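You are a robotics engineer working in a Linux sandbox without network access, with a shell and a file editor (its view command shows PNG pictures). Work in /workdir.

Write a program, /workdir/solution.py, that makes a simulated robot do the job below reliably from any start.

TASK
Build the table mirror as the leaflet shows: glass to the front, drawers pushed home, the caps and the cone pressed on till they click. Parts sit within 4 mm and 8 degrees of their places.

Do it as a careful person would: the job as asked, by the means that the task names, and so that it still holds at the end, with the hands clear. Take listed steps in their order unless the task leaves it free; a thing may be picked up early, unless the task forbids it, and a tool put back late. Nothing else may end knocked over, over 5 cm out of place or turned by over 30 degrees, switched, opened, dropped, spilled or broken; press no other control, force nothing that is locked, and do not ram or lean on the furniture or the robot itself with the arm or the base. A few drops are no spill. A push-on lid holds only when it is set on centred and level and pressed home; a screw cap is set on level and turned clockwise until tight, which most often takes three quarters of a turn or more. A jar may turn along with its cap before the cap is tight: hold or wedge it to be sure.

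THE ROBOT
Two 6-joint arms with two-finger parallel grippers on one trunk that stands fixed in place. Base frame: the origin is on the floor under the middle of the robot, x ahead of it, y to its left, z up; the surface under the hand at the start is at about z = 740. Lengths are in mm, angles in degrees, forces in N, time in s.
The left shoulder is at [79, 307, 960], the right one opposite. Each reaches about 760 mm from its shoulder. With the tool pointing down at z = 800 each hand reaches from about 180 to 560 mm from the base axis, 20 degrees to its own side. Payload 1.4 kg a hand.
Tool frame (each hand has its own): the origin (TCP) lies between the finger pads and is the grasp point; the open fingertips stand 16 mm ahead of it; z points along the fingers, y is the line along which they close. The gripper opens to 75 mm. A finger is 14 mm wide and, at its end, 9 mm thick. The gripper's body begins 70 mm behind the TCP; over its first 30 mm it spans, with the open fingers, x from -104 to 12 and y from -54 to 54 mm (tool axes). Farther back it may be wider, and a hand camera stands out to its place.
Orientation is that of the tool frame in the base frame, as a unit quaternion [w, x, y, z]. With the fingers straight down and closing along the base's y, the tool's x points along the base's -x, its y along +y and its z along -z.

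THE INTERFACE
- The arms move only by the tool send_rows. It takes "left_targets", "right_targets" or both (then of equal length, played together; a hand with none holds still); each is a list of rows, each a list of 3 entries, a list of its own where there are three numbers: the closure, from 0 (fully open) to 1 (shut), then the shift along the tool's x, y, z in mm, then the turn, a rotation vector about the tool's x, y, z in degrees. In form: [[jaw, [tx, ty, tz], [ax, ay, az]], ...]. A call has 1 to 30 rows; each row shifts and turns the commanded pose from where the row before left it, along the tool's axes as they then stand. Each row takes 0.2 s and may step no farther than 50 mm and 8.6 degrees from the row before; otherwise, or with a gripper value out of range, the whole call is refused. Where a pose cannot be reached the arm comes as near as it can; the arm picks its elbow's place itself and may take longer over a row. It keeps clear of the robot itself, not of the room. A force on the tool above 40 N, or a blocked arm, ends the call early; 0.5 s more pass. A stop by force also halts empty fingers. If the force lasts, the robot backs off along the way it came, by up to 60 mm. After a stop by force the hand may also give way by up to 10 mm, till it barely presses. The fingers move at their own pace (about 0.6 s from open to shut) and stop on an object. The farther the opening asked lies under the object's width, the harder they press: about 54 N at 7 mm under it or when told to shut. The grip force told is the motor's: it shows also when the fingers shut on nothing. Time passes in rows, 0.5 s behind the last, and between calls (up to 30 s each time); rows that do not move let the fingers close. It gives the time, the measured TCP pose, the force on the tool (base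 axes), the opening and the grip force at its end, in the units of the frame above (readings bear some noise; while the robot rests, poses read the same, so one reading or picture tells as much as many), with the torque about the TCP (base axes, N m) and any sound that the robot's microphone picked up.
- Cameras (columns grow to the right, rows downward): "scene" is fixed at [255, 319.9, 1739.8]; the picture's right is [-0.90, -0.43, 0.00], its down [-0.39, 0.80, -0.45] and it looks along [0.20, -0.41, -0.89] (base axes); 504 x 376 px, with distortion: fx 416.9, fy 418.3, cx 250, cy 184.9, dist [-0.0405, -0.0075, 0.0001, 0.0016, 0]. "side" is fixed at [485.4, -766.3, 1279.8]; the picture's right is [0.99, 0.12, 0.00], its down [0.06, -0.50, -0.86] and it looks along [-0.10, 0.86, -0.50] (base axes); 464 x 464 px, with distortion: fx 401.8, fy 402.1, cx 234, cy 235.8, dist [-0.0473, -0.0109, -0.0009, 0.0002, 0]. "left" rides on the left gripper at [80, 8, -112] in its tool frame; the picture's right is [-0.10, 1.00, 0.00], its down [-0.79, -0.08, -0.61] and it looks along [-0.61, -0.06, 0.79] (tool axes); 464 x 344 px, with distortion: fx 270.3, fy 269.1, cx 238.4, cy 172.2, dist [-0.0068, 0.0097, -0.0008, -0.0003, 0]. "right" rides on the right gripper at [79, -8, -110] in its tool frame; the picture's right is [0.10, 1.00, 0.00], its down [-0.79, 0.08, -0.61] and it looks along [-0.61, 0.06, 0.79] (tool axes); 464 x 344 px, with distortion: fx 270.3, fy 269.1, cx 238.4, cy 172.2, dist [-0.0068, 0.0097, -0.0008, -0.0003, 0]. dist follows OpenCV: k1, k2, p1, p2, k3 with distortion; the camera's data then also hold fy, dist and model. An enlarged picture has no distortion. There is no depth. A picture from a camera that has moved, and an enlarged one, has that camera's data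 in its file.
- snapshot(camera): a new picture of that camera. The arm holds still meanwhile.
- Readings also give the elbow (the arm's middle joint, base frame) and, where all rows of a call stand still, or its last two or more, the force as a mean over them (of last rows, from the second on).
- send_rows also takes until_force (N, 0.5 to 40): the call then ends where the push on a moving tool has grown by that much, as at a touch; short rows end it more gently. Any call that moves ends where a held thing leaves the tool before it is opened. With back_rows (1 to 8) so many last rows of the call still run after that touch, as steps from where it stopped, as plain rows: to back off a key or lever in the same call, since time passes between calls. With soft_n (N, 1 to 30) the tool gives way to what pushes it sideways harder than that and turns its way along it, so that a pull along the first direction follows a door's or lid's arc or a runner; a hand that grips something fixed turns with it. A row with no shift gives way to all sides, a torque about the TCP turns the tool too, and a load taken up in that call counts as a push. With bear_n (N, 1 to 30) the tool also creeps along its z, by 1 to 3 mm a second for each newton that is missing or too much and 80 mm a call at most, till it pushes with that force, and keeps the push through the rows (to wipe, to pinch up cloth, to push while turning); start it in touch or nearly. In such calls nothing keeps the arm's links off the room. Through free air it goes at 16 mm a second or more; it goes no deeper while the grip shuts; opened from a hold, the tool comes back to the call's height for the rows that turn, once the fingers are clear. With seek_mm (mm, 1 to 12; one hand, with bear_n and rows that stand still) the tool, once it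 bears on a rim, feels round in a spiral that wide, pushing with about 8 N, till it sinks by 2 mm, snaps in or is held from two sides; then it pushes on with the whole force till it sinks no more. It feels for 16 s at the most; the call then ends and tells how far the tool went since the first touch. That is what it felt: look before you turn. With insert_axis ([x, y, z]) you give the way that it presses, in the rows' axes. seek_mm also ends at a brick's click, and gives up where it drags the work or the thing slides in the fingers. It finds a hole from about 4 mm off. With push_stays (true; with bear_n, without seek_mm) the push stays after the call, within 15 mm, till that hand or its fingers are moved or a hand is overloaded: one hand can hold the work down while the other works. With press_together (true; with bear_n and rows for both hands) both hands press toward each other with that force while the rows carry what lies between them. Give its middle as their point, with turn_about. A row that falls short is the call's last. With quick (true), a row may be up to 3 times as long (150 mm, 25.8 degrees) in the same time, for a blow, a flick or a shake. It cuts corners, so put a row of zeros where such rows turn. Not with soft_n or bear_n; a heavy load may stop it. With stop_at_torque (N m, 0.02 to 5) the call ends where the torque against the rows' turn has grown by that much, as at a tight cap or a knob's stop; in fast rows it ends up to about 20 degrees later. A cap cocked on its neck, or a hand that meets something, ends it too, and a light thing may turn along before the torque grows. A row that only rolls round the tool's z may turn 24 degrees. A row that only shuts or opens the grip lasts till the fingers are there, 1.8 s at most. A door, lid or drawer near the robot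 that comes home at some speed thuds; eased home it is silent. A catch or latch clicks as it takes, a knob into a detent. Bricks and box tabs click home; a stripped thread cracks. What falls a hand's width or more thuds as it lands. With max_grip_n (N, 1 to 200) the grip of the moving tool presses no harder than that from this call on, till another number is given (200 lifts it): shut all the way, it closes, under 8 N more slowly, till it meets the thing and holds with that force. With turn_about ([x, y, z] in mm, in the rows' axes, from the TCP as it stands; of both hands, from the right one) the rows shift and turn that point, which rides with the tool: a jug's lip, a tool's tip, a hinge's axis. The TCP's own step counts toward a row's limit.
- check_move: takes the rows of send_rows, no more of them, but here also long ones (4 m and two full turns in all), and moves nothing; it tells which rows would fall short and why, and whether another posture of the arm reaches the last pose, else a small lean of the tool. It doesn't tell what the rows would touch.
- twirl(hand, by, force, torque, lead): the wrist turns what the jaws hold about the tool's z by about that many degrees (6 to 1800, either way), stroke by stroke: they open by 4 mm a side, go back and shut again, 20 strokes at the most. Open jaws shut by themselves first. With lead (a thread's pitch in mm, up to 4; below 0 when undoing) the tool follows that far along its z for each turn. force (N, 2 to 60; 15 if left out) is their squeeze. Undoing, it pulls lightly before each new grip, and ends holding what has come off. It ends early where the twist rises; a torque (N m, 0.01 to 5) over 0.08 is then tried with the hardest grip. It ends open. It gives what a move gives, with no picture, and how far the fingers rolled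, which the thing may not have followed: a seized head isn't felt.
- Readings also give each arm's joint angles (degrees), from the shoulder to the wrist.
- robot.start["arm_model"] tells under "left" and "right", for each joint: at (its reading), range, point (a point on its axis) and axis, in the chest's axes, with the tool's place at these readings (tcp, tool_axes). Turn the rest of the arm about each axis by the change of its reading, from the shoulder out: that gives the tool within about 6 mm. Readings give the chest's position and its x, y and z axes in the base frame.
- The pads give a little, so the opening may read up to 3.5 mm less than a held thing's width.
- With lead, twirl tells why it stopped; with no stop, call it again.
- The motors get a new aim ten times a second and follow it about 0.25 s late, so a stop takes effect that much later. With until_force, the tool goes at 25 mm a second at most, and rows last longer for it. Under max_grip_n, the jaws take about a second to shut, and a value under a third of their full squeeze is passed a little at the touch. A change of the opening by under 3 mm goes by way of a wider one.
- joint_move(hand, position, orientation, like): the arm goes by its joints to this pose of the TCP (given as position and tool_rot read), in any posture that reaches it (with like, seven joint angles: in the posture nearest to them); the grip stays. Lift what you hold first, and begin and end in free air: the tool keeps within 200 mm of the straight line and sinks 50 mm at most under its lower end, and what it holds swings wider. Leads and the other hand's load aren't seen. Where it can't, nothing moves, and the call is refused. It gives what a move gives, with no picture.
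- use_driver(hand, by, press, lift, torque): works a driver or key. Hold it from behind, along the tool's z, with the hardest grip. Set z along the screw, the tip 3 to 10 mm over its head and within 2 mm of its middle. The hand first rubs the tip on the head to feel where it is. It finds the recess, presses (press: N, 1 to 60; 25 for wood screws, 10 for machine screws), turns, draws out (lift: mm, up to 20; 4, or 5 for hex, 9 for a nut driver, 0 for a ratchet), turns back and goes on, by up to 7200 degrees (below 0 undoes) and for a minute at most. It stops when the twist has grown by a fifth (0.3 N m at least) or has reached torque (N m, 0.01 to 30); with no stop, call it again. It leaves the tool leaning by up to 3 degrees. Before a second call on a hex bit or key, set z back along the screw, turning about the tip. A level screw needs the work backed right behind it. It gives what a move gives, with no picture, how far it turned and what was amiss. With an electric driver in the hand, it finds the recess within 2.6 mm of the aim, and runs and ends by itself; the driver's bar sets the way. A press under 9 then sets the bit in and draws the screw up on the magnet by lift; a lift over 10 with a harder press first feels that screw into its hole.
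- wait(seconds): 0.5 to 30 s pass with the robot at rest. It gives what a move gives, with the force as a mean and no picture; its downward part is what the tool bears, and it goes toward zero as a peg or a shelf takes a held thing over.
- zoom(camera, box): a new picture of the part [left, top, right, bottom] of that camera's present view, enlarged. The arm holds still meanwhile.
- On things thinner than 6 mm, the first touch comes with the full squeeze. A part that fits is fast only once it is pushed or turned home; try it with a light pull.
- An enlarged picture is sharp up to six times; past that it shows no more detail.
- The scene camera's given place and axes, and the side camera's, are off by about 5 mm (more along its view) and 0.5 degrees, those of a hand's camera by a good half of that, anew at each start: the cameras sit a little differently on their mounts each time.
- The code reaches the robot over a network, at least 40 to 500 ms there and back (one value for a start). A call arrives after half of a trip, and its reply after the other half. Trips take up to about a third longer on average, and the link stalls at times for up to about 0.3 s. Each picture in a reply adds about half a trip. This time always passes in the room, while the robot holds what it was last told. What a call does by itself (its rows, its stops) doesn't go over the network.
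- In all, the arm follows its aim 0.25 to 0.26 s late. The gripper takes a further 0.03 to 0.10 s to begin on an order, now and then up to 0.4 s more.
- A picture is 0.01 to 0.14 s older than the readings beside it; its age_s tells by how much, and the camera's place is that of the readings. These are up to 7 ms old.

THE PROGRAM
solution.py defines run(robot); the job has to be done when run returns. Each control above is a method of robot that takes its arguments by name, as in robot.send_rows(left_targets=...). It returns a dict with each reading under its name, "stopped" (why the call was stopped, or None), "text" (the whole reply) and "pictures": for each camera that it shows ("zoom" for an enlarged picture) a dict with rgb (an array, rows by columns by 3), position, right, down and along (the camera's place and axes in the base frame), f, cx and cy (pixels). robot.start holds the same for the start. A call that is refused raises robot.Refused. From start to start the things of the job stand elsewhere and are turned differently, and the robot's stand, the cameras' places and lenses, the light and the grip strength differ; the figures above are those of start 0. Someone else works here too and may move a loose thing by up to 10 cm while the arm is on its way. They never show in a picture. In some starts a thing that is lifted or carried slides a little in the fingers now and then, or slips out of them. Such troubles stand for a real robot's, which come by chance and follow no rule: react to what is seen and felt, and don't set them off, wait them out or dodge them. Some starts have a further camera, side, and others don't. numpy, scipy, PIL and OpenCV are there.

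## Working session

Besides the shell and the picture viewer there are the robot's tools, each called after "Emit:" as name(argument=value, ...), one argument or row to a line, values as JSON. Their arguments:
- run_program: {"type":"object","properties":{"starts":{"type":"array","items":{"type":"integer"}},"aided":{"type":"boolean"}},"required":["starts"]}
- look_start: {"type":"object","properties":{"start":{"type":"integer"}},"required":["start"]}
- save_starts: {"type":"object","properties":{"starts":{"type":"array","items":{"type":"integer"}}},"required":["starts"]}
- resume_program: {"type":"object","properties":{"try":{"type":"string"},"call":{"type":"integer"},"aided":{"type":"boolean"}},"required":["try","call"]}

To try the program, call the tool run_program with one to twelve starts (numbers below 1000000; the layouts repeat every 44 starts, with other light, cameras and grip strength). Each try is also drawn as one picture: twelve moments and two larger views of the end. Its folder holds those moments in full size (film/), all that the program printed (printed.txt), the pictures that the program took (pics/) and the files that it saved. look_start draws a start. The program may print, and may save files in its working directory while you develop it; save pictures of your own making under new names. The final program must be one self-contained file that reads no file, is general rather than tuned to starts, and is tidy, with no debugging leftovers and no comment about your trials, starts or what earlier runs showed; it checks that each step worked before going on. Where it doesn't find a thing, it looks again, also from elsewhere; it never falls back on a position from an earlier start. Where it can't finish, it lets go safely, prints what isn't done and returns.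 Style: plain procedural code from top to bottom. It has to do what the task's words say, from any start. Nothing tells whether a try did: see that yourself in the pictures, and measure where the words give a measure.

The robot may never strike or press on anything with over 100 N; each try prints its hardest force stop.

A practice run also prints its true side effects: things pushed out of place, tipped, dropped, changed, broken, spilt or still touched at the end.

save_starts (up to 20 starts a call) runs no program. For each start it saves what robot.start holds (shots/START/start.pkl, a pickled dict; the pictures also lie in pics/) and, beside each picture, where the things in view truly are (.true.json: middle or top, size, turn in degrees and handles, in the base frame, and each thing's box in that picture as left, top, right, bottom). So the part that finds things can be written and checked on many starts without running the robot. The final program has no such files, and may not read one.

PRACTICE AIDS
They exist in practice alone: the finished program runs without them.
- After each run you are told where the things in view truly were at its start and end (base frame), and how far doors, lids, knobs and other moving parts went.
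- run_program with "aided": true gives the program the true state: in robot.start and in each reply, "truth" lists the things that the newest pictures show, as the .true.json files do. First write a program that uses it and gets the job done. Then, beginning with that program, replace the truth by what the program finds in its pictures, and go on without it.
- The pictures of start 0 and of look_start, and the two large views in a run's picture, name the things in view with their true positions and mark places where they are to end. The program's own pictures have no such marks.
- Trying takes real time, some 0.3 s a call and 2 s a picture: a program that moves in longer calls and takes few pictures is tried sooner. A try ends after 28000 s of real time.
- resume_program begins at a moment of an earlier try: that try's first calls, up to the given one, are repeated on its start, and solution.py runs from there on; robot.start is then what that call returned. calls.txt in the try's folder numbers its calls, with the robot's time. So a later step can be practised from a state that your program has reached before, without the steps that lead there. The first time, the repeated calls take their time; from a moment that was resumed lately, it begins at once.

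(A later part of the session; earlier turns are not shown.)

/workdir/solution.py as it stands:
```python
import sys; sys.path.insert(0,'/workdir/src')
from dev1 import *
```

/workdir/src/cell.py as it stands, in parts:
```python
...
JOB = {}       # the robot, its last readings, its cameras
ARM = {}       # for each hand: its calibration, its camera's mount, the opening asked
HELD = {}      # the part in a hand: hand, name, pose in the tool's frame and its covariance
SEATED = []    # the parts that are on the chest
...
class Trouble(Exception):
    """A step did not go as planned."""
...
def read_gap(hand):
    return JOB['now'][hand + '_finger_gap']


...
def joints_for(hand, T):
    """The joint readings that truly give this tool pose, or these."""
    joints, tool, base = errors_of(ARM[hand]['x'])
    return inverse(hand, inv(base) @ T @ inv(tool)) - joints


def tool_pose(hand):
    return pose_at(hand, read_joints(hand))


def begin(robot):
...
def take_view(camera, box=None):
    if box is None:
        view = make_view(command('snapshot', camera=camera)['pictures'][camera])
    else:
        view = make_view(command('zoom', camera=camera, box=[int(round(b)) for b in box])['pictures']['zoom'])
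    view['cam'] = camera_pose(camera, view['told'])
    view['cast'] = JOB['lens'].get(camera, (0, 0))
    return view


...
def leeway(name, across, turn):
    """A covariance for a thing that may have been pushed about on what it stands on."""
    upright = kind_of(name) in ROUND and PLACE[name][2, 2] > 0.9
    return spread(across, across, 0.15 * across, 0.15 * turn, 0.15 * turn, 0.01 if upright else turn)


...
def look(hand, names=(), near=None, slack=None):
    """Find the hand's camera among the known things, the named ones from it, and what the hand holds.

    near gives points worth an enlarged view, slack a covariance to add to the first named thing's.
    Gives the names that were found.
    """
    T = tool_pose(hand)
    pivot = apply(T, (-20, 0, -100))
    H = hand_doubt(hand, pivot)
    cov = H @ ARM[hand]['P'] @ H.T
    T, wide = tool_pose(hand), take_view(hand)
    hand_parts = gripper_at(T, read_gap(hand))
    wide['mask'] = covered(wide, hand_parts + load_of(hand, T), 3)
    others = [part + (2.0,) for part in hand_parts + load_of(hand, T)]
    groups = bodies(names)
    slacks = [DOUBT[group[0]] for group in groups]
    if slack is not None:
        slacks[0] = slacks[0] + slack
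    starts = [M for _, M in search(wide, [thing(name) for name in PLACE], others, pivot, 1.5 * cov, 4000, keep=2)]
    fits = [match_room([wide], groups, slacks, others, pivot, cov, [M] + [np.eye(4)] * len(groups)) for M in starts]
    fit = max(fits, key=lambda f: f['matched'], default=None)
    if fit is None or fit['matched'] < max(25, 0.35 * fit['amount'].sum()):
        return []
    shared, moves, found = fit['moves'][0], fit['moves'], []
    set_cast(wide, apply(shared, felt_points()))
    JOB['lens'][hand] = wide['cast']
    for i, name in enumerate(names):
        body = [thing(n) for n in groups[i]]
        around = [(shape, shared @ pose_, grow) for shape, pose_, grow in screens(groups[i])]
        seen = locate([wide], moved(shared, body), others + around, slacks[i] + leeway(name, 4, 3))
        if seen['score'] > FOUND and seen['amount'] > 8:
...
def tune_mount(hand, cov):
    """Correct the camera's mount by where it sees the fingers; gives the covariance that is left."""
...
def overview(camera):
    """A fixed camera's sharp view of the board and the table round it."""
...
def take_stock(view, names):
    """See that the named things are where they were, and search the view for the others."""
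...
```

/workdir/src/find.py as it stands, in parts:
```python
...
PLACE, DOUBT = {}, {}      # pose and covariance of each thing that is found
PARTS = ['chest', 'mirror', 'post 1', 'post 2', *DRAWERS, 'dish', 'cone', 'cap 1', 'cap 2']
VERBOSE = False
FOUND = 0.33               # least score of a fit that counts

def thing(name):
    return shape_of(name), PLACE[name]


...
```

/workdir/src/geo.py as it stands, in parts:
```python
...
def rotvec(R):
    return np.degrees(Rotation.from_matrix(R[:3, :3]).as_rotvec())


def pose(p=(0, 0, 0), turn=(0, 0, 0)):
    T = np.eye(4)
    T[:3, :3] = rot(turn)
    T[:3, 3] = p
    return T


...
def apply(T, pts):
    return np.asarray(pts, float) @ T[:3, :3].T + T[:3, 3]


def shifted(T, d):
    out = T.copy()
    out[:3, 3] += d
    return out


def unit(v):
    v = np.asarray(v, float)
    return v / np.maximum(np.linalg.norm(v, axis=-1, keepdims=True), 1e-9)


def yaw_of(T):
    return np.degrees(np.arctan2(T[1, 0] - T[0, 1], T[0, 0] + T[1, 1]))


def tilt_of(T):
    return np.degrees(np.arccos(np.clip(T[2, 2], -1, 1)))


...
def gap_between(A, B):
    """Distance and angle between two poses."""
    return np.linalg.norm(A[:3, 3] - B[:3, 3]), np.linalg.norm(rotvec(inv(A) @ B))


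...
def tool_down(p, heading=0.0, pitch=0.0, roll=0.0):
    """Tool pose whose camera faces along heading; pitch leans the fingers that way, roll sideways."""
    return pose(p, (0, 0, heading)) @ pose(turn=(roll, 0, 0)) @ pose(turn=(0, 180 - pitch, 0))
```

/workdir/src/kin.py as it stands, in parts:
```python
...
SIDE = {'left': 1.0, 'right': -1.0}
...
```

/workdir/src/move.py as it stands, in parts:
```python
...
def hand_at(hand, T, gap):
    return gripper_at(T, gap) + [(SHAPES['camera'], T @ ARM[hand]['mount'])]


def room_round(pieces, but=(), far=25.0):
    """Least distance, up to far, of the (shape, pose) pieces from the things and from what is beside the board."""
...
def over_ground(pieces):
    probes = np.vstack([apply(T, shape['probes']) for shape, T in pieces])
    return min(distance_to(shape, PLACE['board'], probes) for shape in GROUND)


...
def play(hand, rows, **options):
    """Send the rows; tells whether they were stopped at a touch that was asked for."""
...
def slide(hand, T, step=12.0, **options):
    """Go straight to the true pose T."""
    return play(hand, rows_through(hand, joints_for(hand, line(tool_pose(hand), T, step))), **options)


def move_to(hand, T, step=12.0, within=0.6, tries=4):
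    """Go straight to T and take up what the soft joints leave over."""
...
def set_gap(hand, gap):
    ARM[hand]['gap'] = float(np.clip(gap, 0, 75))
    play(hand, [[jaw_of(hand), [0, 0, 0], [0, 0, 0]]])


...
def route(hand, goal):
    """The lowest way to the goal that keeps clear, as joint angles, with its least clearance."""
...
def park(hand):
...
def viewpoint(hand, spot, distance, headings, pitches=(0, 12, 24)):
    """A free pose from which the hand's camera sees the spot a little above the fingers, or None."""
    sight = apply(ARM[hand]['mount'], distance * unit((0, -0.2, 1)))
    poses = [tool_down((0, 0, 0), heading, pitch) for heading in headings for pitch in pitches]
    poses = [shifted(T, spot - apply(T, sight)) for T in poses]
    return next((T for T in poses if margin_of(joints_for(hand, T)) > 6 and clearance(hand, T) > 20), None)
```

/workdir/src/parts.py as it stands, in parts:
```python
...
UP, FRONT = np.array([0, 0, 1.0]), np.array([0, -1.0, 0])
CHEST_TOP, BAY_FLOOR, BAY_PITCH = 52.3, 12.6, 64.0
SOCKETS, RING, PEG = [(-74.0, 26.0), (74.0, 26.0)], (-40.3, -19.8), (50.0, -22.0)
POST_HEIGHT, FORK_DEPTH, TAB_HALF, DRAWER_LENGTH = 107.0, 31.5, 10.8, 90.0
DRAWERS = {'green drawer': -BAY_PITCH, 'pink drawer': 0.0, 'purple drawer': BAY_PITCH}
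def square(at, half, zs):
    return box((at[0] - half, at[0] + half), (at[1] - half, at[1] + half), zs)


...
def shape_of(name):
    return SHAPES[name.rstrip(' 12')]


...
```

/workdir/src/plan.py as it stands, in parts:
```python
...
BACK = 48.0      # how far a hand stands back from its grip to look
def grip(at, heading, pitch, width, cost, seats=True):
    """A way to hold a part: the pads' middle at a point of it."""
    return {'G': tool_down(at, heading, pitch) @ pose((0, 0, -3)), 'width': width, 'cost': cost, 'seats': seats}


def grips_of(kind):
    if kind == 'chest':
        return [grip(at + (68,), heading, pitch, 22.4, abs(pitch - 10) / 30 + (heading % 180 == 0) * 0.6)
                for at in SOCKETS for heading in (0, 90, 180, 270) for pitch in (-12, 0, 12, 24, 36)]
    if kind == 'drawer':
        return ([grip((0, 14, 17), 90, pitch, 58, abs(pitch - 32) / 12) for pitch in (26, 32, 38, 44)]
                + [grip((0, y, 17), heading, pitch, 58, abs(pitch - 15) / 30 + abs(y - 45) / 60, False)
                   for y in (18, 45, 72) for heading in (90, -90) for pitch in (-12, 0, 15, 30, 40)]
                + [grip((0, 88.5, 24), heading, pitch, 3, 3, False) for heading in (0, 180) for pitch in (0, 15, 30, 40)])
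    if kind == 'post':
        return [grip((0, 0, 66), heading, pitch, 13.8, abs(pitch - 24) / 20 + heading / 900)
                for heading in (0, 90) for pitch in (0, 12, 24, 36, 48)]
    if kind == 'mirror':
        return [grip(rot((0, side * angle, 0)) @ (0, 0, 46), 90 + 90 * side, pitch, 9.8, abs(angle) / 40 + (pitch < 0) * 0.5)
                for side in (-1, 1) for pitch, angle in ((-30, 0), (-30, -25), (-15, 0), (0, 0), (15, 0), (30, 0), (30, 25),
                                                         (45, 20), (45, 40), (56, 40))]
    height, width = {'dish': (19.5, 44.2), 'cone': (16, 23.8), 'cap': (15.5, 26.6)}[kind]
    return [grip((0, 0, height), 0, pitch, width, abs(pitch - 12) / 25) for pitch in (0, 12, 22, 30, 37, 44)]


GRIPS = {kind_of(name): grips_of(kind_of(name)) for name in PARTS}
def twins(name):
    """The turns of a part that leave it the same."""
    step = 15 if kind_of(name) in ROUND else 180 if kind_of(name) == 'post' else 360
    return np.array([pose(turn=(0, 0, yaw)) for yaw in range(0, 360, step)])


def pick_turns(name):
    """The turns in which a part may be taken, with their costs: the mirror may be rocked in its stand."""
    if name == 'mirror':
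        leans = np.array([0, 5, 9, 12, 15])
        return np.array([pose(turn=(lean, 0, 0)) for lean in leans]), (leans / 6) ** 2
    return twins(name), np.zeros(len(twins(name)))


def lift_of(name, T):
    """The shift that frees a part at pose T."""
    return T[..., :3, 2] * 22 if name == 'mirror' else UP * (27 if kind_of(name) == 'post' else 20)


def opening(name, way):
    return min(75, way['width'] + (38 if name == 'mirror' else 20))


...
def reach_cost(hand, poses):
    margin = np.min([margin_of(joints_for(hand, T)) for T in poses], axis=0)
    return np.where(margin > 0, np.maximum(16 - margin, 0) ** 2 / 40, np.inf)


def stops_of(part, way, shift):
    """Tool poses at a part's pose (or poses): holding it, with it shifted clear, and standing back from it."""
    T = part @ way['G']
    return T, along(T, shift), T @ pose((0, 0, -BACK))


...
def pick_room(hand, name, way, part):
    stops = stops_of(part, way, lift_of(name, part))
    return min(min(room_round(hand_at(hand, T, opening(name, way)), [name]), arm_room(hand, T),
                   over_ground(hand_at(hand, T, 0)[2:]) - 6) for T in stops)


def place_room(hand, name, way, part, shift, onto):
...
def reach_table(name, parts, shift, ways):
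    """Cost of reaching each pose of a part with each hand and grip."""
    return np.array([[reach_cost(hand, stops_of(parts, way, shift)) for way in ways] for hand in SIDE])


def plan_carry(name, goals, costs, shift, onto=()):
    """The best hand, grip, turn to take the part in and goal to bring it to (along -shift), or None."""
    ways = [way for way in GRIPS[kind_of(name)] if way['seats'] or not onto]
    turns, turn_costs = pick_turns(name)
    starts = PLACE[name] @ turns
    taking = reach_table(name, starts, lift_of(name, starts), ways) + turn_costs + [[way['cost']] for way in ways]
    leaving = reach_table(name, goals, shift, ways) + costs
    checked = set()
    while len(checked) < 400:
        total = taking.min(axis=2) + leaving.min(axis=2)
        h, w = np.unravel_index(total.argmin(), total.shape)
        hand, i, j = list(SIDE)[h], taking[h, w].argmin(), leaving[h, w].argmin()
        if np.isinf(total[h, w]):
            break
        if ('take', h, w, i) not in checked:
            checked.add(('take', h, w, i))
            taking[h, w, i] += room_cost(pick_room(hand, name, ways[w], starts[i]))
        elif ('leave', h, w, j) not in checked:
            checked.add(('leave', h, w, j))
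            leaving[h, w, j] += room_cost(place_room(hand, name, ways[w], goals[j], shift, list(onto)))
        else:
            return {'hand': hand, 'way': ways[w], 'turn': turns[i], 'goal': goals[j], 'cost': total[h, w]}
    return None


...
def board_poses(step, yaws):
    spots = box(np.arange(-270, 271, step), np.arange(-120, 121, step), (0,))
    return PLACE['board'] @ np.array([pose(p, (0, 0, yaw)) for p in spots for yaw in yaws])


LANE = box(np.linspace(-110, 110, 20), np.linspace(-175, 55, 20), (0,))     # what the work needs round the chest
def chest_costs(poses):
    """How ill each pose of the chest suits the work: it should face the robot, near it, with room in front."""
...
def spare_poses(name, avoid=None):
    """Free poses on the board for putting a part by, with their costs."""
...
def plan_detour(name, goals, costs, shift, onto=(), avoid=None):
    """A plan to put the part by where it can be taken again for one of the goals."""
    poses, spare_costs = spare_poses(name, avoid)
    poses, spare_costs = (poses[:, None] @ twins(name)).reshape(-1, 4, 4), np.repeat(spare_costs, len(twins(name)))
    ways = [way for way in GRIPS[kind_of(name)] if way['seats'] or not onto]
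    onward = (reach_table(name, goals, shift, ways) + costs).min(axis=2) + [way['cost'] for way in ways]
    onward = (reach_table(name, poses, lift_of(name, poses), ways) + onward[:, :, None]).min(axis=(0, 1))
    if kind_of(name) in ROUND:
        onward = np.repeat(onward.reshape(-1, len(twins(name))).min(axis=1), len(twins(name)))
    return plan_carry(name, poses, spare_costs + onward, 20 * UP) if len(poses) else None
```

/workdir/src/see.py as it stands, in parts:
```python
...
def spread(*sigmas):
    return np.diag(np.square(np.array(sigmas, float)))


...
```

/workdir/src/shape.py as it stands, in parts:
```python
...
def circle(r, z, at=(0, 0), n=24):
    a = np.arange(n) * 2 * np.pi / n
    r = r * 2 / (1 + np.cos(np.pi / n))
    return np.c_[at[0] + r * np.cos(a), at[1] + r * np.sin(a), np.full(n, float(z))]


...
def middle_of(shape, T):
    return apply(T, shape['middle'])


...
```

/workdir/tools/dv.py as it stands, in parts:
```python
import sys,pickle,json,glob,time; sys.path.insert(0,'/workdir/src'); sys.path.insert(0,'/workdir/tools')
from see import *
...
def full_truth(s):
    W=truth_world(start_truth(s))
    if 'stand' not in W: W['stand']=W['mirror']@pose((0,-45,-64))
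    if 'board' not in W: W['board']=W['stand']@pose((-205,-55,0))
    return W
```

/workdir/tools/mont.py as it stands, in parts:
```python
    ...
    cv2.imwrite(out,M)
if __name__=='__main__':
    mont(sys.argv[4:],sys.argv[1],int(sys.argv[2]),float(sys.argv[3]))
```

```bash
cd /workdir && cat > src/job.py <<'E'
from plan import *


# ---------------------------------------------------------------- taking and putting down

def survey():
    """Park the arms and find everything with the fixed cameras."""
    for hand in SIDE:
        park(hand)
    names = ['chest', *DRAWERS, 'stand'] + PARTS[1:4] + PARTS[7:]
    for camera in ('scene', 'side'):
        view = overview(camera) if camera == 'scene' or camera in JOB['robot'].start['pictures'] else None
        if view is not None:
            take_stock(view, names)
        names = [name for name in names if name not in PLACE]
        if not names:
            return
    raise Trouble('not found: ' + ', '.join(names))


def calibrate(hand):
    """Learn where the hand and its camera truly are from looks at the board."""
    s, cov, good = SIDE[hand], None, 0
    for x, y, heading, gap in ((190, -20, 15, 75), (70, -40, 55, 52), (170, -60, -20, 75), (120, 0, 35, 75), (220, -70, 0, 75)):
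        spot = apply(PLACE['board'], (-s * x, y, 20))
        T = next((T for T in (viewpoint(hand, spot, d, [-s * heading], (6, 16, 26)) for d in (310, 340, 280)) if T is not None), None)
        if T is None:
            continue
        ARM[hand]['gap'] = gap
        travel(hand, T)
        if good < 2:
            cov = tune_mount(hand, cov)
        good += look(hand) is not None
        if good == 3:
            ARM[hand]['tuned'] = True
            return
    raise Trouble(f'the {hand} camera cannot make out the board')


def ready(hand):
    for other in SIDE:
        if other != hand:
            park(other)
    if not ARM[hand].get('tuned'):
        calibrate(hand)


def take(name, plan):
    hand, way = plan['hand'], plan['way']

    def stops():
        part = PLACE[name] @ plan['turn']
        return stops_of(part, way, lift_of(name, part))

    ARM[hand]['gap'] = opening(name, way)
    for _ in range(4):
        travel(hand, stops()[2])
        if not look(hand, [name], apply(stops()[0], box((-25, 25), (-35, 35), (-15, 15)))):
            raise Trouble(f'the {name} is not where it was')
        if np.less(gap_between(tool_pose(hand), stops()[2]), (9, 5)).all():
            break
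    move_to(hand, stops()[2], within=1.5)
    if slide(hand, stops()[0] @ pose((0, 0, -6)), 8, until_force=18):
        raise Trouble(f'the hand met something on its way to the {name}')
    if not look(hand, [name], ()):
        raise Trouble(f'the {name} is not between the fingers')
    held, lifted, _ = stops()
    move_to(hand, held, 5, 0.8)
    play(hand, [[1.0, [0, 0, 0], [0, 0, 0]]], max_grip_n=40)
    if abs(read_gap(hand) - way['width'] + 1.5) > 4:
        raise Trouble(f'the fingers did not close on the {name}')
    off = inv(tool_pose(hand)) @ held
    off = pose(off[:3, 3] * (1, 0, 1), rotvec(off) * (0, 1, 0))
    HELD.update(hand=hand, name=name, T=off @ inv(way['G']), width=way['width'], cov=spread(1, 0.7, 1, 0.6, 1.5, 0.6),
                origin=PLACE.pop(name) @ plan['turn'])
    slide(hand, lifted, 7)


def line_up(goal, shift, watch, spots, within=0.7):
    """Hold the part clear of its goal by the shift, and correct by sight till it is true.

    goal gives the part's pose from what is known at the time; spots are the points of the part to watch.
    """
    hand = HELD['hand']
    travel(hand, shifted(goal(), shift + 6 * unit(shift)) @ inv(HELD['T']))
    for _ in range(5):
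        near = np.vstack([apply(goal(), spots), apply(tool_pose(hand) @ HELD['T'], spots)])
        if look(hand, watch, near) != watch:
            raise Trouble(f"the place for the {HELD['name']} is not where it was")
        if not HELD['seen']:
            raise Trouble(f"the {HELD['name']} is not seen in the fingers")
        off = apply(tool_pose(hand) @ HELD['T'], spots) - apply(goal(), spots)
        off = np.linalg.norm(np.cross(off, unit(shift)), axis=1).max()
        move_to(hand, shifted(goal(), shift) @ inv(HELD['T']), 6, 0.5)
        if off < 2.5 * within:
            return


def let_go(rest=None):
    """Open the fingers and stand back from the part."""
    hand, name, width = HELD['hand'], HELD['name'], HELD['width']
    PLACE[name] = tool_pose(hand) @ HELD['T'] if rest is None else rest
    DOUBT[name] = leeway(name, 2, 2) + spread(0, 0, 1, 1, 1, 0)
    HELD.clear()
    set_gap(hand, width + 10)
    slide(hand, tool_pose(hand) @ pose((0, 0, -BACK)), 9)


def put_down(goal):
    hand, name = HELD['hand'], HELD['name']
    line_up(lambda: goal, 14 * UP, [], shape_of(name)['corners'], 2)
    slide(hand, shifted(goal, -1.5 * UP) @ inv(HELD['T']), 4, until_force=14)
    let_go(goal)
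    if not look(hand, [name]):
        raise Trouble(f'the {name} does not stand where it was put')


def fetch(name, goals, costs, shift, onto=(), avoid=None):
    """Take a part so that it can be brought to one of the goals, putting it by on the way if need be."""
    for _ in range(6):
        plan = plan_carry(name, goals, costs, shift, onto)
        direct = plan is not None
        plan = plan or plan_detour(name, goals, costs, shift, onto, avoid)
        if plan is None:
            break
        tuned = ARM[plan['hand']].get('tuned')
        ready(plan['hand'])
        if tuned:
            take(name, plan)
            if direct:
                return plan['goal']
            put_down(plan['goal'])
    raise Trouble(f'the {name} cannot be brought to its place')


# ---------------------------------------------------------------- the leaflet's steps

def lane_of(chest):
    return apply(chest, LANE)


def set_chest():
    """Stand the chest facing the robot, with the dish out of the way."""
    poses = board_poses(10, (-14, -7, 0, 7, 14))
    costs = chest_costs(poses)
    stays = tilt_of(PLACE['chest']) < 1.5 and chest_costs(PLACE['chest'][None])[0] < costs.min() + 4
    best = PLACE['chest'] if stays else poses[costs.argmin()]
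    if 'dish' not in SEATED and np.linalg.norm(lane_of(best) - PLACE['dish'][:3, 3], axis=1).min() < 30:
        spare, spare_costs = spare_poses('dish', lane_of(best))
        goals = (spare[:, None] @ twins('dish')).reshape(-1, 4, 4)
        put_down(fetch('dish', goals, np.repeat(spare_costs, len(twins('dish'))), 20 * UP))
    if not stays:
        near = (np.linalg.norm(poses[:, :3, 3] - best[:3, 3], axis=1) < 25) & (costs < costs.min() + 3)
        put_down(fetch('chest', poses[near], costs[near], 20 * UP))


def bring(name, base, seat, shift, spots, onto=None):
    """Fetch a part and line it up with its seat on the base; gives the part's goal as a function."""
    goals = PLACE[base] @ seat @ twins(name)
    goal = fetch(name, goals, np.zeros(len(goals)), PLACE['chest'][:3, :3] @ shift, onto or [base], lane_of(PLACE['chest']))
    seat = seat @ twins(name)[np.abs(goals - goal).sum(axis=(1, 2)).argmin()]
    line_up(lambda: PLACE[base] @ seat, PLACE['chest'][:3, :3] @ shift, [base], spots)
    return PLACE[base] @ seat


def miss_of(name, goal):
    return gap_between(PLACE[name], goal)


def fit_drawer(name):
    home = pose((DRAWERS[name], -50, BAY_FLOOR))
    goal = bring(name, 'chest', home @ pose((0, -34, 2)), (0, -64, 0), box((-29, 29), (DRAWER_LENGTH,), (0, 31)))
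    hand = HELD['hand']
    slide(hand, goal @ inv(HELD['T']), 5, until_force=14)
    let_go()
    look(hand, [name, 'chest'])
    G = tool_down((0, 0, 0), 90, 38)
    tip = apply(G, (0, 0, 15))
    ARM[hand]['gap'] = 26

    def pusher(y):
        return PLACE['chest'] @ home @ shifted(G, (0, y, 19) - tip)

    travel(hand, pusher(-60))
    look(hand, [name, 'chest'])
    move_to(hand, pusher(-48))
    slide(hand, pusher(-8), 5, until_force=14)
    move_to(hand, pusher(-6), 2)
    look(hand, [name, 'chest'], ())
    for y in (-3, -1, 1, 3, 5, 7):
        slide(hand, pusher(y), 2)
        look(hand, [name, 'chest'], ())
    slide(hand, pusher(-35))
    look(hand, [name, 'chest'])
    SEATED.append(name)


def fit_on_top(name, base, seat, height, spots, press, onto=None):
    goal = bring(name, base, seat, (0, 0, height), spots, onto)
    hand = HELD['hand']
    slide(hand, shifted(goal, -1 * UP) @ inv(HELD['T']), 2.5, until_force=12)
    look(hand, [base], apply(goal, spots))
    if press:
        for _ in range(6):
            slide(hand, shifted(tool_pose(hand), -2 * UP), 2)
            if 'click' in JOB['now']['text']:
                break
        look(hand, [base], apply(goal, spots))
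    let_go()
    look(hand, [name, base])
    SEATED.append(name)


def foot(radius):
    return circle(radius, 0, n=8)


def build():
    survey()
    set_chest()
    while any(name not in SEATED for name in DRAWERS):
        def ease(name):
            goal = PLACE['chest'] @ pose((DRAWERS[name], -84, BAY_FLOOR + 2))
            plan = plan_carry(name, goal[None], 0, -64 * goal[:3, 1], ['chest'])
            return plan['cost'] if plan else 1000 + np.linalg.norm(lane_of(PLACE['chest']) - middle_of(*thing(name)), axis=1).min()
        fit_drawer(min((name for name in DRAWERS if name not in SEATED), key=ease))
    fit_on_top('cone', 'chest', pose(PEG + (CHEST_TOP,)), 13, foot(12), True)
    fit_on_top('dish', 'chest', pose(RING + (CHEST_TOP,)), 10, foot(22), False)
    posts = sorted(('post 1', 'post 2'), key=lambda name: -PLACE[name][1, 3])
    for name, socket in zip(posts, SOCKETS):
        fit_on_top(name, 'chest', pose(socket + (CHEST_TOP,)), 28, square((0, 0), 7, (0, 22)), False)
    fit_on_top('mirror', 'chest', pose((0, SOCKETS[0][1], CHEST_TOP + POST_HEIGHT - FORK_DEPTH + TAB_HALF)), 38,
               box((-80, 80), (0,), (-TAB_HALF,)), False, posts)
    caps = sorted(('cap 1', 'cap 2'), key=lambda name: -PLACE[name][1, 3])
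    for name, post in zip(caps, posts):
        fit_on_top(name, post, pose((0, 0, POST_HEIGHT - 9)), 15, foot(13), True, [post, 'mirror'])


def run(robot):
    cv2.setNumThreads(1)
    begin(robot)
    try:
        build()
    except Trouble as trouble:
        print('Not done:', trouble)
        return
    for hand in SIDE:
        park(hand)
E
python3 - <<'E'
s=open('/workdir/src/cell.py').read()
s=s.replace("""0.35 * fit['amount'].sum()):
        return []""","""0.35 * fit['amount'].sum()):
        return None""").replace("Gives the names that were found.","Gives the names that were found, or None if the view fits nothing.")
open('/workdir/src/cell.py','w').write(s)
s=open('/workdir/src/find.py').read()
import re
s=re.sub(r"        if VERBOSE.*\n","",s).replace("VERBOSE = False\n","")
open('/workdir/src/find.py','w').write(s)
E
cat > tools/build.py <<'E'
"""build.py [debug] : join src/*.py into solution.py"""
import re,sys
ORDER=['geo','kin','shape','parts','see','find','cell','move','plan','job']
def text(debug=False):
    body=[]
    for n in ORDER:
        s=open(f'/workdir/src/{n}.py').read()
        s=re.sub(r'^(from \w[\w.]* import .*|import \w+.*)\n','',s,flags=re.M)
        body.append(s.strip('\n'))
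    s=open('/workdir/src/head.txt').read()+'\n\n'+'\n\n\n'.join(body)+'\n'
    if debug: s+='\n\n'+open('/workdir/src/debug.py').read()
    return s
def load(debug=False):
    import types; m=types.ModuleType('sol'); open('/tmp/sol.py','w').write(text(debug)); exec(compile(text(debug),'/tmp/sol.py','exec'),m.__dict__); return m
if __name__=='__main__':
    open('/workdir/solution.py','w').write(text('debug' in sys.argv))
E
cat > src/head.txt <<'E'
"""Build the table mirror as the leaflet shows.

The fixed camera finds the parts by laying their shapes on its pictures. The hand cameras then tell where
the hands truly are, and guide each part into its seat.
"""
import cv2
import numpy as np
from scipy.linalg import block_diag
from scipy.spatial import ConvexHull
from scipy.spatial.transform import Rotation
E
cat > tools/t_plan.py <<'E'
"""dry run of the planning on true layouts"""
import sys; sys.path.insert(0,'/workdir/tools')
import build, time, numpy as np
from dv import full_truth
m=build.load(); 
def setup(s):
    for st in (m.JOB,m.ARM,m.HELD,m.SEATED,m.PLACE,m.DOUBT): st.clear()
    m.PLACE.update(full_truth(s))
    for h,y in (('left',8),('right',-8)):
        M=m.pose((80,y,-112),(0,-37.6,0))@m.pose(turn=(0,0,90))
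        m.ARM[h]={'x':np.zeros(24),'mount':M,'gap':75,'tuned':True}
    Q.update(left=m.PARKED,right=m.PARKED)
Q={}; OUT=[]
m.read_joints=lambda h:Q[h]
def travel(hand,goal):
    j,room=m.route(hand,goal); Q[hand]=j[-1]
    if room<0: OUT.append(f'NOWAY({room:.0f})')
def take(name,plan):
    h,way=plan['hand'],plan['way']; part=m.PLACE[name]@plan['turn']; st=m.stops_of(part,way,m.lift_of(name,part))
    m.ARM[h]['gap']=m.opening(name,way); travel(h,st[2]); Q[h]=m.joints_for(h,st[1])
    m.HELD.update(hand=h,name=name,T=m.inv(way['G']),width=way['width']); m.PLACE.pop(name)
    OUT.append(f"{name[:4]}:{h[0].upper()}p{np.degrees(np.arccos(-way['G'][2,2])):.0f}"+(f"l{m.tilt_of(plan['turn']):.0f}" if name=='mirror' else '')+f"c{plan['cost']:.0f}")
def drop(goal,shift):
    h=m.HELD['hand']; travel(h,m.shifted(goal,shift)@m.inv(m.HELD['T'])); m.PLACE[m.HELD['name']]=goal
    Q[h]=m.joints_for(h,goal@m.inv(m.HELD['T'])@m.pose((0,0,-m.BACK))); m.ARM[h]['gap']=min(75,m.HELD['width']+10); m.HELD.clear()
def put_down(goal):
    if m.HELD['name']=='chest': OUT.append(f'@({goal[0,3]:.0f},{goal[1,3]:.0f},{m.yaw_of(goal):.0f})')
    drop(goal,20*m.UP)
m.travel=travel; m.take=take; m.put_down=put_down; m.survey=lambda:None
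m.line_up=lambda goal,shift,*a,**k: drop(goal(),shift+6*m.unit(shift))
def fit_on_top(name,base,seat,height,spots,press,onto=None):
    m.bring(name,base,seat,(0,0,height),spots,onto); m.SEATED.append(name)
def fit_drawer(name):
    home=m.pose((m.DRAWERS[name],-50,m.BAY_FLOOR)); m.bring(name,'chest',home@m.pose((0,-34,2)),(0,-64,0),None); m.PLACE[name]=m.PLACE['chest']@home; m.SEATED.append(name)
m.fit_on_top=fit_on_top; m.fit_drawer=fit_drawer
for s in map(int,sys.argv[1:]):
    setup(s); OUT.clear(); t=time.time()
    try: m.build()
    except m.Trouble as e: OUT.append('TROUBLE '+str(e))
    print(s,' '.join(OUT),f'{time.time()-t:.0f}s',flush=True)
E
export OMP_NUM_THREADS=1; (timeout 560 python3 tools/t_plan.py 0 1 2 3 4 5 6 7 8 9 > /tmp/a.txt 2>&1 &  timeout 560 python3 tools/t_plan.py 10 11 12 13 14 15 16 17 18 19 > /tmp/b.txt 2>&1; wait); cat /tmp/a.txt /tmp/b.txt
```

```text
0 dish:Lp12c1 ches:Rp12c1 @(382,-60,-89) pink:Lp32c1 gree:Lp32c3 purp:Lp26c10 cone:Rp12c0 dish:Lp12c0 post:Rp24c0 post:Rp24c0 mirr:Rp30l9c2 cap :Rp30c1 cap :Rp12c0 12s
1 dish:Rp22c1 ches:Lp12c1 @(369,81,-95) pink:Lp32c0 gree:Lp32c3 purp:Lp32c3 cone:Lp12c0 dish:Lp22c0 post:Lp24c0 post:Rp24c0 mirr:Rp30l0c0 cap :Lp12c0 cap :Lp12c0 12s
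2 ches:Lp12c0 @(390,10,-93) pink:Lp32c0 purp:Lp32c3 gree:Lp32c3 cone:Rp12c0 TROUBLE the dish cannot be brought to its place 5s
3 dish:Rp12c1 ches:Lp24c1 @(368,-3,-92) pink:Lp32c0 purp:Lp32c3 gree:Lp32c4 cone:Rp12c0 dish:Rp12c1 post:Rp24c0 post:Rp24c0 mirr:Rp30l0c0 cap :Lp12c0 cap :Rp12c0 11s
4 ches:Lp12c0 @(365,43,-90) pink:Lp32c0 gree:Lp32c3 purp:Lp32c3 cone:Rp12c0 dish:Lp30c1 post:Rp24c0 post:Rp24c0 mirr:Rp30l0c0 cap :Lp12c0 cap :Rp12c0 11s
5 dish:Lp12c1 purp:Rp32c0 gree:Lp26c1 pink:Lp32c4 cone:Rp12c0 dish:Lp12c0 post:Lp24c0 post:Rp24c0 mirr:Rp45l0c0 cap :Lp22c0 cap :Lp22c0 10s
6 dish:Lp12c2 ches:Lp12c1 @(366,44,-94) pink:Lp32c0 gree:Lp32c3 purp:Lp32c3 cone:Rp12c0 dish:Lp12c0 post:Rp24c0 post:Rp24c0 mirr:Rp30l0c0 cap :Lp12c0 cap :Rp12c0 10s
7 ches:Lp24c1 @(357,42,-90) pink:Lp32c0 gree:Lp32c3 purp:Lp32c3 cone:Rp12c0 dish:Lp12c0 post:Rp24c0 post:Rp24c0 mirr:Rp30l0c0 cap :Lp12c0 cap :Rp12c0 9s
8 ches:Rp12c0 @(365,-60,-89) gree:Lp32c1 purp:Lp32c3 pink:Lp15c0 pink:Lp32c3 cone:Rp12c0 dish:Lp37c1 post:Rp24c0 post:Rp24c0 mirr:Rp30l5c1 cap :Rp22c0 cap :Rp12c0 13s
9 ches:Lp12c0 @(363,5,-91) gree:Lp32c1 purp:Lp32c2 pink:Lp15c0 pink:Lp15c0 pink:Lp15c0 pink:Lp15c0 pink:Lp15c0 pink:Lp15c0 TROUBLE the pink drawer cannot be brought to its place 7s
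10 dish:Lp12c0 ches:Lp36c3 @(395,60,-90) pink:Lp32c0 purp:Lp32c4 gree:Lp12c3 gree:Lp26c6 cone:Rp12c0 dish:Lp12c1 post:Rp36c1 post:Rp24c0 mirr:Rp45l5c1 cap :Rp37c1 cap :Lp22c0 16s
11 ches:Lp24c6 @(442,-2,-92) pink:Lp32c0 gree:Lp32c3 purp:Lp26c10 cone:Rp12c0 dish:Rp30c1 post:Rp36c1 post:Rp24c0 mirr:Rp30l12c4 cap :Rp37c1 cap :Rp22c0 10s
12 ches:Rp12c4 @(445,-80,-90) pink:Lp32c0 gree:Lp32c3 purp:Lp26c10 cone:Rp12c0 dish:Lp22c0 post:Rp24c0 post:Rp24c0 mirr:Rp30l15c7 cap :Rp37c1 cap :Rp22c0 11s
13 ches:Rp12c0 @(363,34,-92) purp:Rp32c1 gree:Lp26c1 pink:Lp30c2 pink:Lp15c0 pink:Lp15c0 pink:Lp15c0 pink:Lp15c0 pink:Lp15c0 TROUBLE the pink drawer cannot be brought to its place 8s
14 ches:Rp12c1 @(398,-48,-89) gree:Lp32c1 purp:Lp26c6 pink:Lp40c4 pink:Rp26c6 cone:Rp12c0 dish:Lp37c1 post:Rp24c0 post:Rp24c0 mirr:Rp30l9c2 cap :Rp37c1 cap :Rp12c0 15s
15 ches:Lp12c1 @(366,78,-89) pink:Lp32c0 gree:Lp32c3 purp:Lp32c3 cone:Rp12c0 dish:Lp12c0 post:Lp24c0 post:Rp24c0 mirr:Rp30l0c0 cap :Lp12c0 cap :Lp12c0 10s
16 ches:Rp12c0 @(363,19,-90) pink:Lp32c0 purp:Rp26c5 gree:Lp26c11 cone:Rp12c0 dish:Rp30c3 post:Lp24c0 post:Rp24c0 mirr:Rp30l0c0 cap :Lp12c0 cap :Rp12c0 11s
17 dish:Rp12c1 ches:Lp24c1 @(374,-32,-90) pink:Lp32c0 gree:Lp32c5 purp:Lp26c10 cone:Rp12c0 dish:Rp12c0 post:Rp24c0 post:Rp24c0 mirr:Rp30l5c1 cap :Rp37c1 cap :Rp12c0 13s
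18 ches:Lp12c1 @(377,-74,-89) gree:Lp32c1 purp:Lp26c6 TROUBLE the pink drawer cannot be brought to its place 3s
19 ches:Rp12c0 @(355,20,-90) gree:Lp26c1 purp:Lp32c1 pink:Lp0c4 pink:Lp15c0 pink:Lp15c0 pink:Lp15c0 pink:Lp15c0 pink:Lp15c0 TROUBLE the pink drawer cannot be brought to its place 7s
```

```bash
cd /workdir && python3 - <<'E'
s=open('/workdir/src/plan.py').read()
s=s.replace("""                + [grip((0, 88.5, 24), heading, pitch, 3, 3, False) for heading in (0, 180) for pitch in (0, 15, 30, 40)])""","""                + [grip(at, heading + turn, pitch, 3, 3, False) for turn in (0, 180) for pitch in (0, 15, 30, 40)
                   for at, heading in (((0, 88.5, 24), 0), ((-27.5, 45, 24), 90), ((27.5, 45, 24), 90))])""")
s=s.replace('''def plan_carry(name, goals, costs, shift, onto=()):
    """The best hand, grip, turn to take the part in and goal to bring it to (along -shift), or None."""''','''def plan_carry(name, goals, costs, shift, onto=(), then=None):
    """The best hand, grip, turn to take the part in and goal to bring it to (along -shift), or None.

    then gives a further cost for a goal; it is asked only about the promising ones.
    """''')
s=s.replace('''        else:
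            return {'hand': hand''','''        elif then and ('then', j) not in checked:
            alike = np.flatnonzero(np.abs((goals - goals[j])[:, :3] / (0.1, 0.1, 0.1, 35)).max(axis=(1, 2)) < 1)
            further = then(goals[j]) - costs[j]
            leaving[:, :, alike] += np.where(alike == j, further, min(further, 5))
            checked.add(('then', j))
        else:
            return {'hand': hand''')
s=s.replace('''    return plan_carry(name, poses, spare_costs + onward, 20 * UP) if len(poses) else None''','''
    def then(spot):
        here, PLACE[name] = PLACE[name], spot
        plan = plan_carry(name, goals, costs, shift, onto)
        PLACE[name] = here
        return plan['cost'] + spare_costs[np.abs(poses - spot).sum(axis=(1, 2)).argmin()] if plan else np.inf

    return plan_carry(name, poses, spare_costs + onward, 20 * UP, then=then) if len(poses) else None''')
open('/workdir/src/plan.py','w').write(s)
E
cat > /tmp/t.py <<'E'
import sys; sys.argv=['x']; exec(open('/workdir/tools/t_plan.py').read())
np.set_printoptions(precision=1,suppress=True,linewidth=200)
setup(2); name='dish'; turns,_=m.pick_turns(name); st=m.PLACE[name]@turns; ways=m.GRIPS['dish']
t=m.reach_table(name,st,20*m.UP,ways); print(t[0].min(axis=1))
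for w in (4,5):
  for i in np.argsort(t[0,w])[:3]:
    T=st[i]@ways[w]['G']; P=m.hand_at('left',T,64)
    print(w,i,t[0,w,i],m.joints_for('left',T),[round(m.room_round([p],[name])) for p in P],m.over_ground(P[2:]),P[3][1][:3,3])
setup(0); m.PLACE['chest']=m.pose((382,-60,748),(0,0,-89)); del m.PLACE['dish']
for n in ('green drawer','pink drawer'): m.PLACE[n]=m.PLACE['chest']@m.pose((m.DRAWERS[n],-50,12.6)); m.SEATED.append(n)
name='purple drawer'; goal=m.PLACE['chest']@m.pose((64,-84,14.6)); sh=-64*goal[:3,1]
for h in m.SIDE:
  for way in m.GRIPS['drawer'][:3]:
    print(h,m.reach_cost(h,m.stops_of(m.PLACE[name],way,20*m.UP)),m.reach_cost(h,m.stops_of(goal,way,sh)),m.pick_room(h,name,way,m.PLACE[name]),m.place_room(h,name,way,goal,sh,['chest']),m.joints_for(h,goal@way['G']))
E
python3 /tmp/t.py; export OMP_NUM_THREADS=1; (timeout 560 python3 tools/t_plan.py 9 13 18 > /tmp/a.txt 2>&1 &  timeout 560 python3 tools/t_plan.py 19 14 6 8 > /tmp/b.txt 2>&1; wait); cat /tmp/a.txt /tmp/b.txt
```

```text
[inf inf inf inf 2.6 0. ]
4 1 2.6438188607750925 [ 0.2 79.5 30.6 33.1 93.7  5. ] [-23, 23, -21, 10] 40.0 [567.8 299.  803.2]
4 0 3.651490286118822 [-1.5 80.2 29.1 34.2 83.7 -8.5] [-32, 25, -25, -14] 40.0 [570.8 333.7 803.2]
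4 2 inf [  1.9  88.   12.9  44.4 103.5  18.6] [-21, 13, -11, 12] 40.0 [573.9 264.8 803.2]
5 0 0.0 [-1.9 69.9 53.5 13.1 82.5 -7.9] [-34, 20, -31, -14] 25.790867073706295 [566.5 334.4 786.7]
5 1 0.0 [ 0.4 69.6 54.3 12.3 94.4  4.6] [-23, 25, -22, -5] 25.790867073706295 [563.5 298.6 786.7]
5 2 0.0 [  2.6  72.1  48.8  17.7 106.2  17.5] [-18, 25, -10, -5] 25.790867073706295 [569.8 263.2 786.7]
left 0.0 0.0 2.924069732453205 4.093353878700221 [ 62.8  52.7  73.6  41.6 113.2  61.3]
left 0.0 0.0 1.8509928093762653 5.373127788304252 [ 64.8  50.9  78.3  36.4 118.9  62.1]
left 0.0 0.0 1.259440619831873 4.311149828491377 [ 66.7  49.7  82.4  31.4 124.7  62.5]
right 0.0 0.0 2.924069732453205 4.093353878700221 [ 38.6  15.7 138.3   4.8 105.5  34.7]
right 0.0 0.0 1.8509928093762653 5.373127788304252 [ 40.9  14.  143.3  -2.9 109.9  35.3]
right 0.0 0.0 1.259440619831873 4.311149828491377 [ 43.4  13.2 148.1 -11.3 114.5  35.7]
9 ches:Lp12c0 @(363,5,-91) gree:Lp32c1 purp:Lp32c2 pink:Lp15c4 pink:Lp32c3 cone:Rp12c0 dish:Lp12c0 post:Rp24c0 post:Rp24c0 mirr:Rp30l0c0 cap :Rp22c0 cap :Rp12c0 21s
13 ches:Rp12c0 @(363,34,-92) purp:Rp32c1 gree:Lp26c1 pink:Lp15c6 pink:Lp32c3 cone:Rp12c0 dish:Lp12c0 post:Lp24c0 post:Rp24c0 mirr:Rp30l0c0 cap :Lp12c0 cap :Rp12c0 19s
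18 ches:Lp12c1 @(377,-74,-89) gree:Lp32c1 purp:Lp26c6 pink:Lp15c6 pink:Lp32c3 cone:Rp12c0 dish:Rp37c1 post:Rp24c0 post:Rp24c0 mirr:Rp15l5c2 cap :Rp37c1 cap :Rp12c0 22s
19 ches:Rp12c0 @(355,20,-90) gree:Lp26c1 purp:Lp32c1 pink:Lp0c7 pink:Lp32c3 cone:Rp12c0 dish:Lp12c0 post:Rp24c0 post:Rp24c0 mirr:Rp30l0c0 cap :Lp12c0 cap :Rp12c0 20s
14 ches:Rp12c1 @(398,-48,-89) gree:Lp32c1 purp:Lp26c6 pink:Lp0c8 pink:Lp32c3 cone:Rp12c0 dish:Lp37c1 post:Rp24c0 post:Rp24c0 mirr:Rp30l9c2 cap :Rp37c1 cap :Rp12c0 22s
6 dish:Lp12c2 ches:Lp12c1 @(366,44,-94) pink:Lp32c0 gree:Lp32c3 purp:Lp32c3 cone:Rp12c0 dish:Lp12c0 post:Rp24c0 post:Rp24c0 mirr:Rp30l0c0 cap :Lp12c0 cap :Rp12c0 12s
8 ches:Rp12c0 @(365,-60,-89) gree:Lp32c1 purp:Lp32c3 pink:Lp15c3 pink:Lp32c3 cone:Rp12c0 dish:Lp37c1 post:Rp24c0 post:Rp24c0 mirr:Rp30l5c1 cap :Rp22c0 cap :Rp12c0 21s
```

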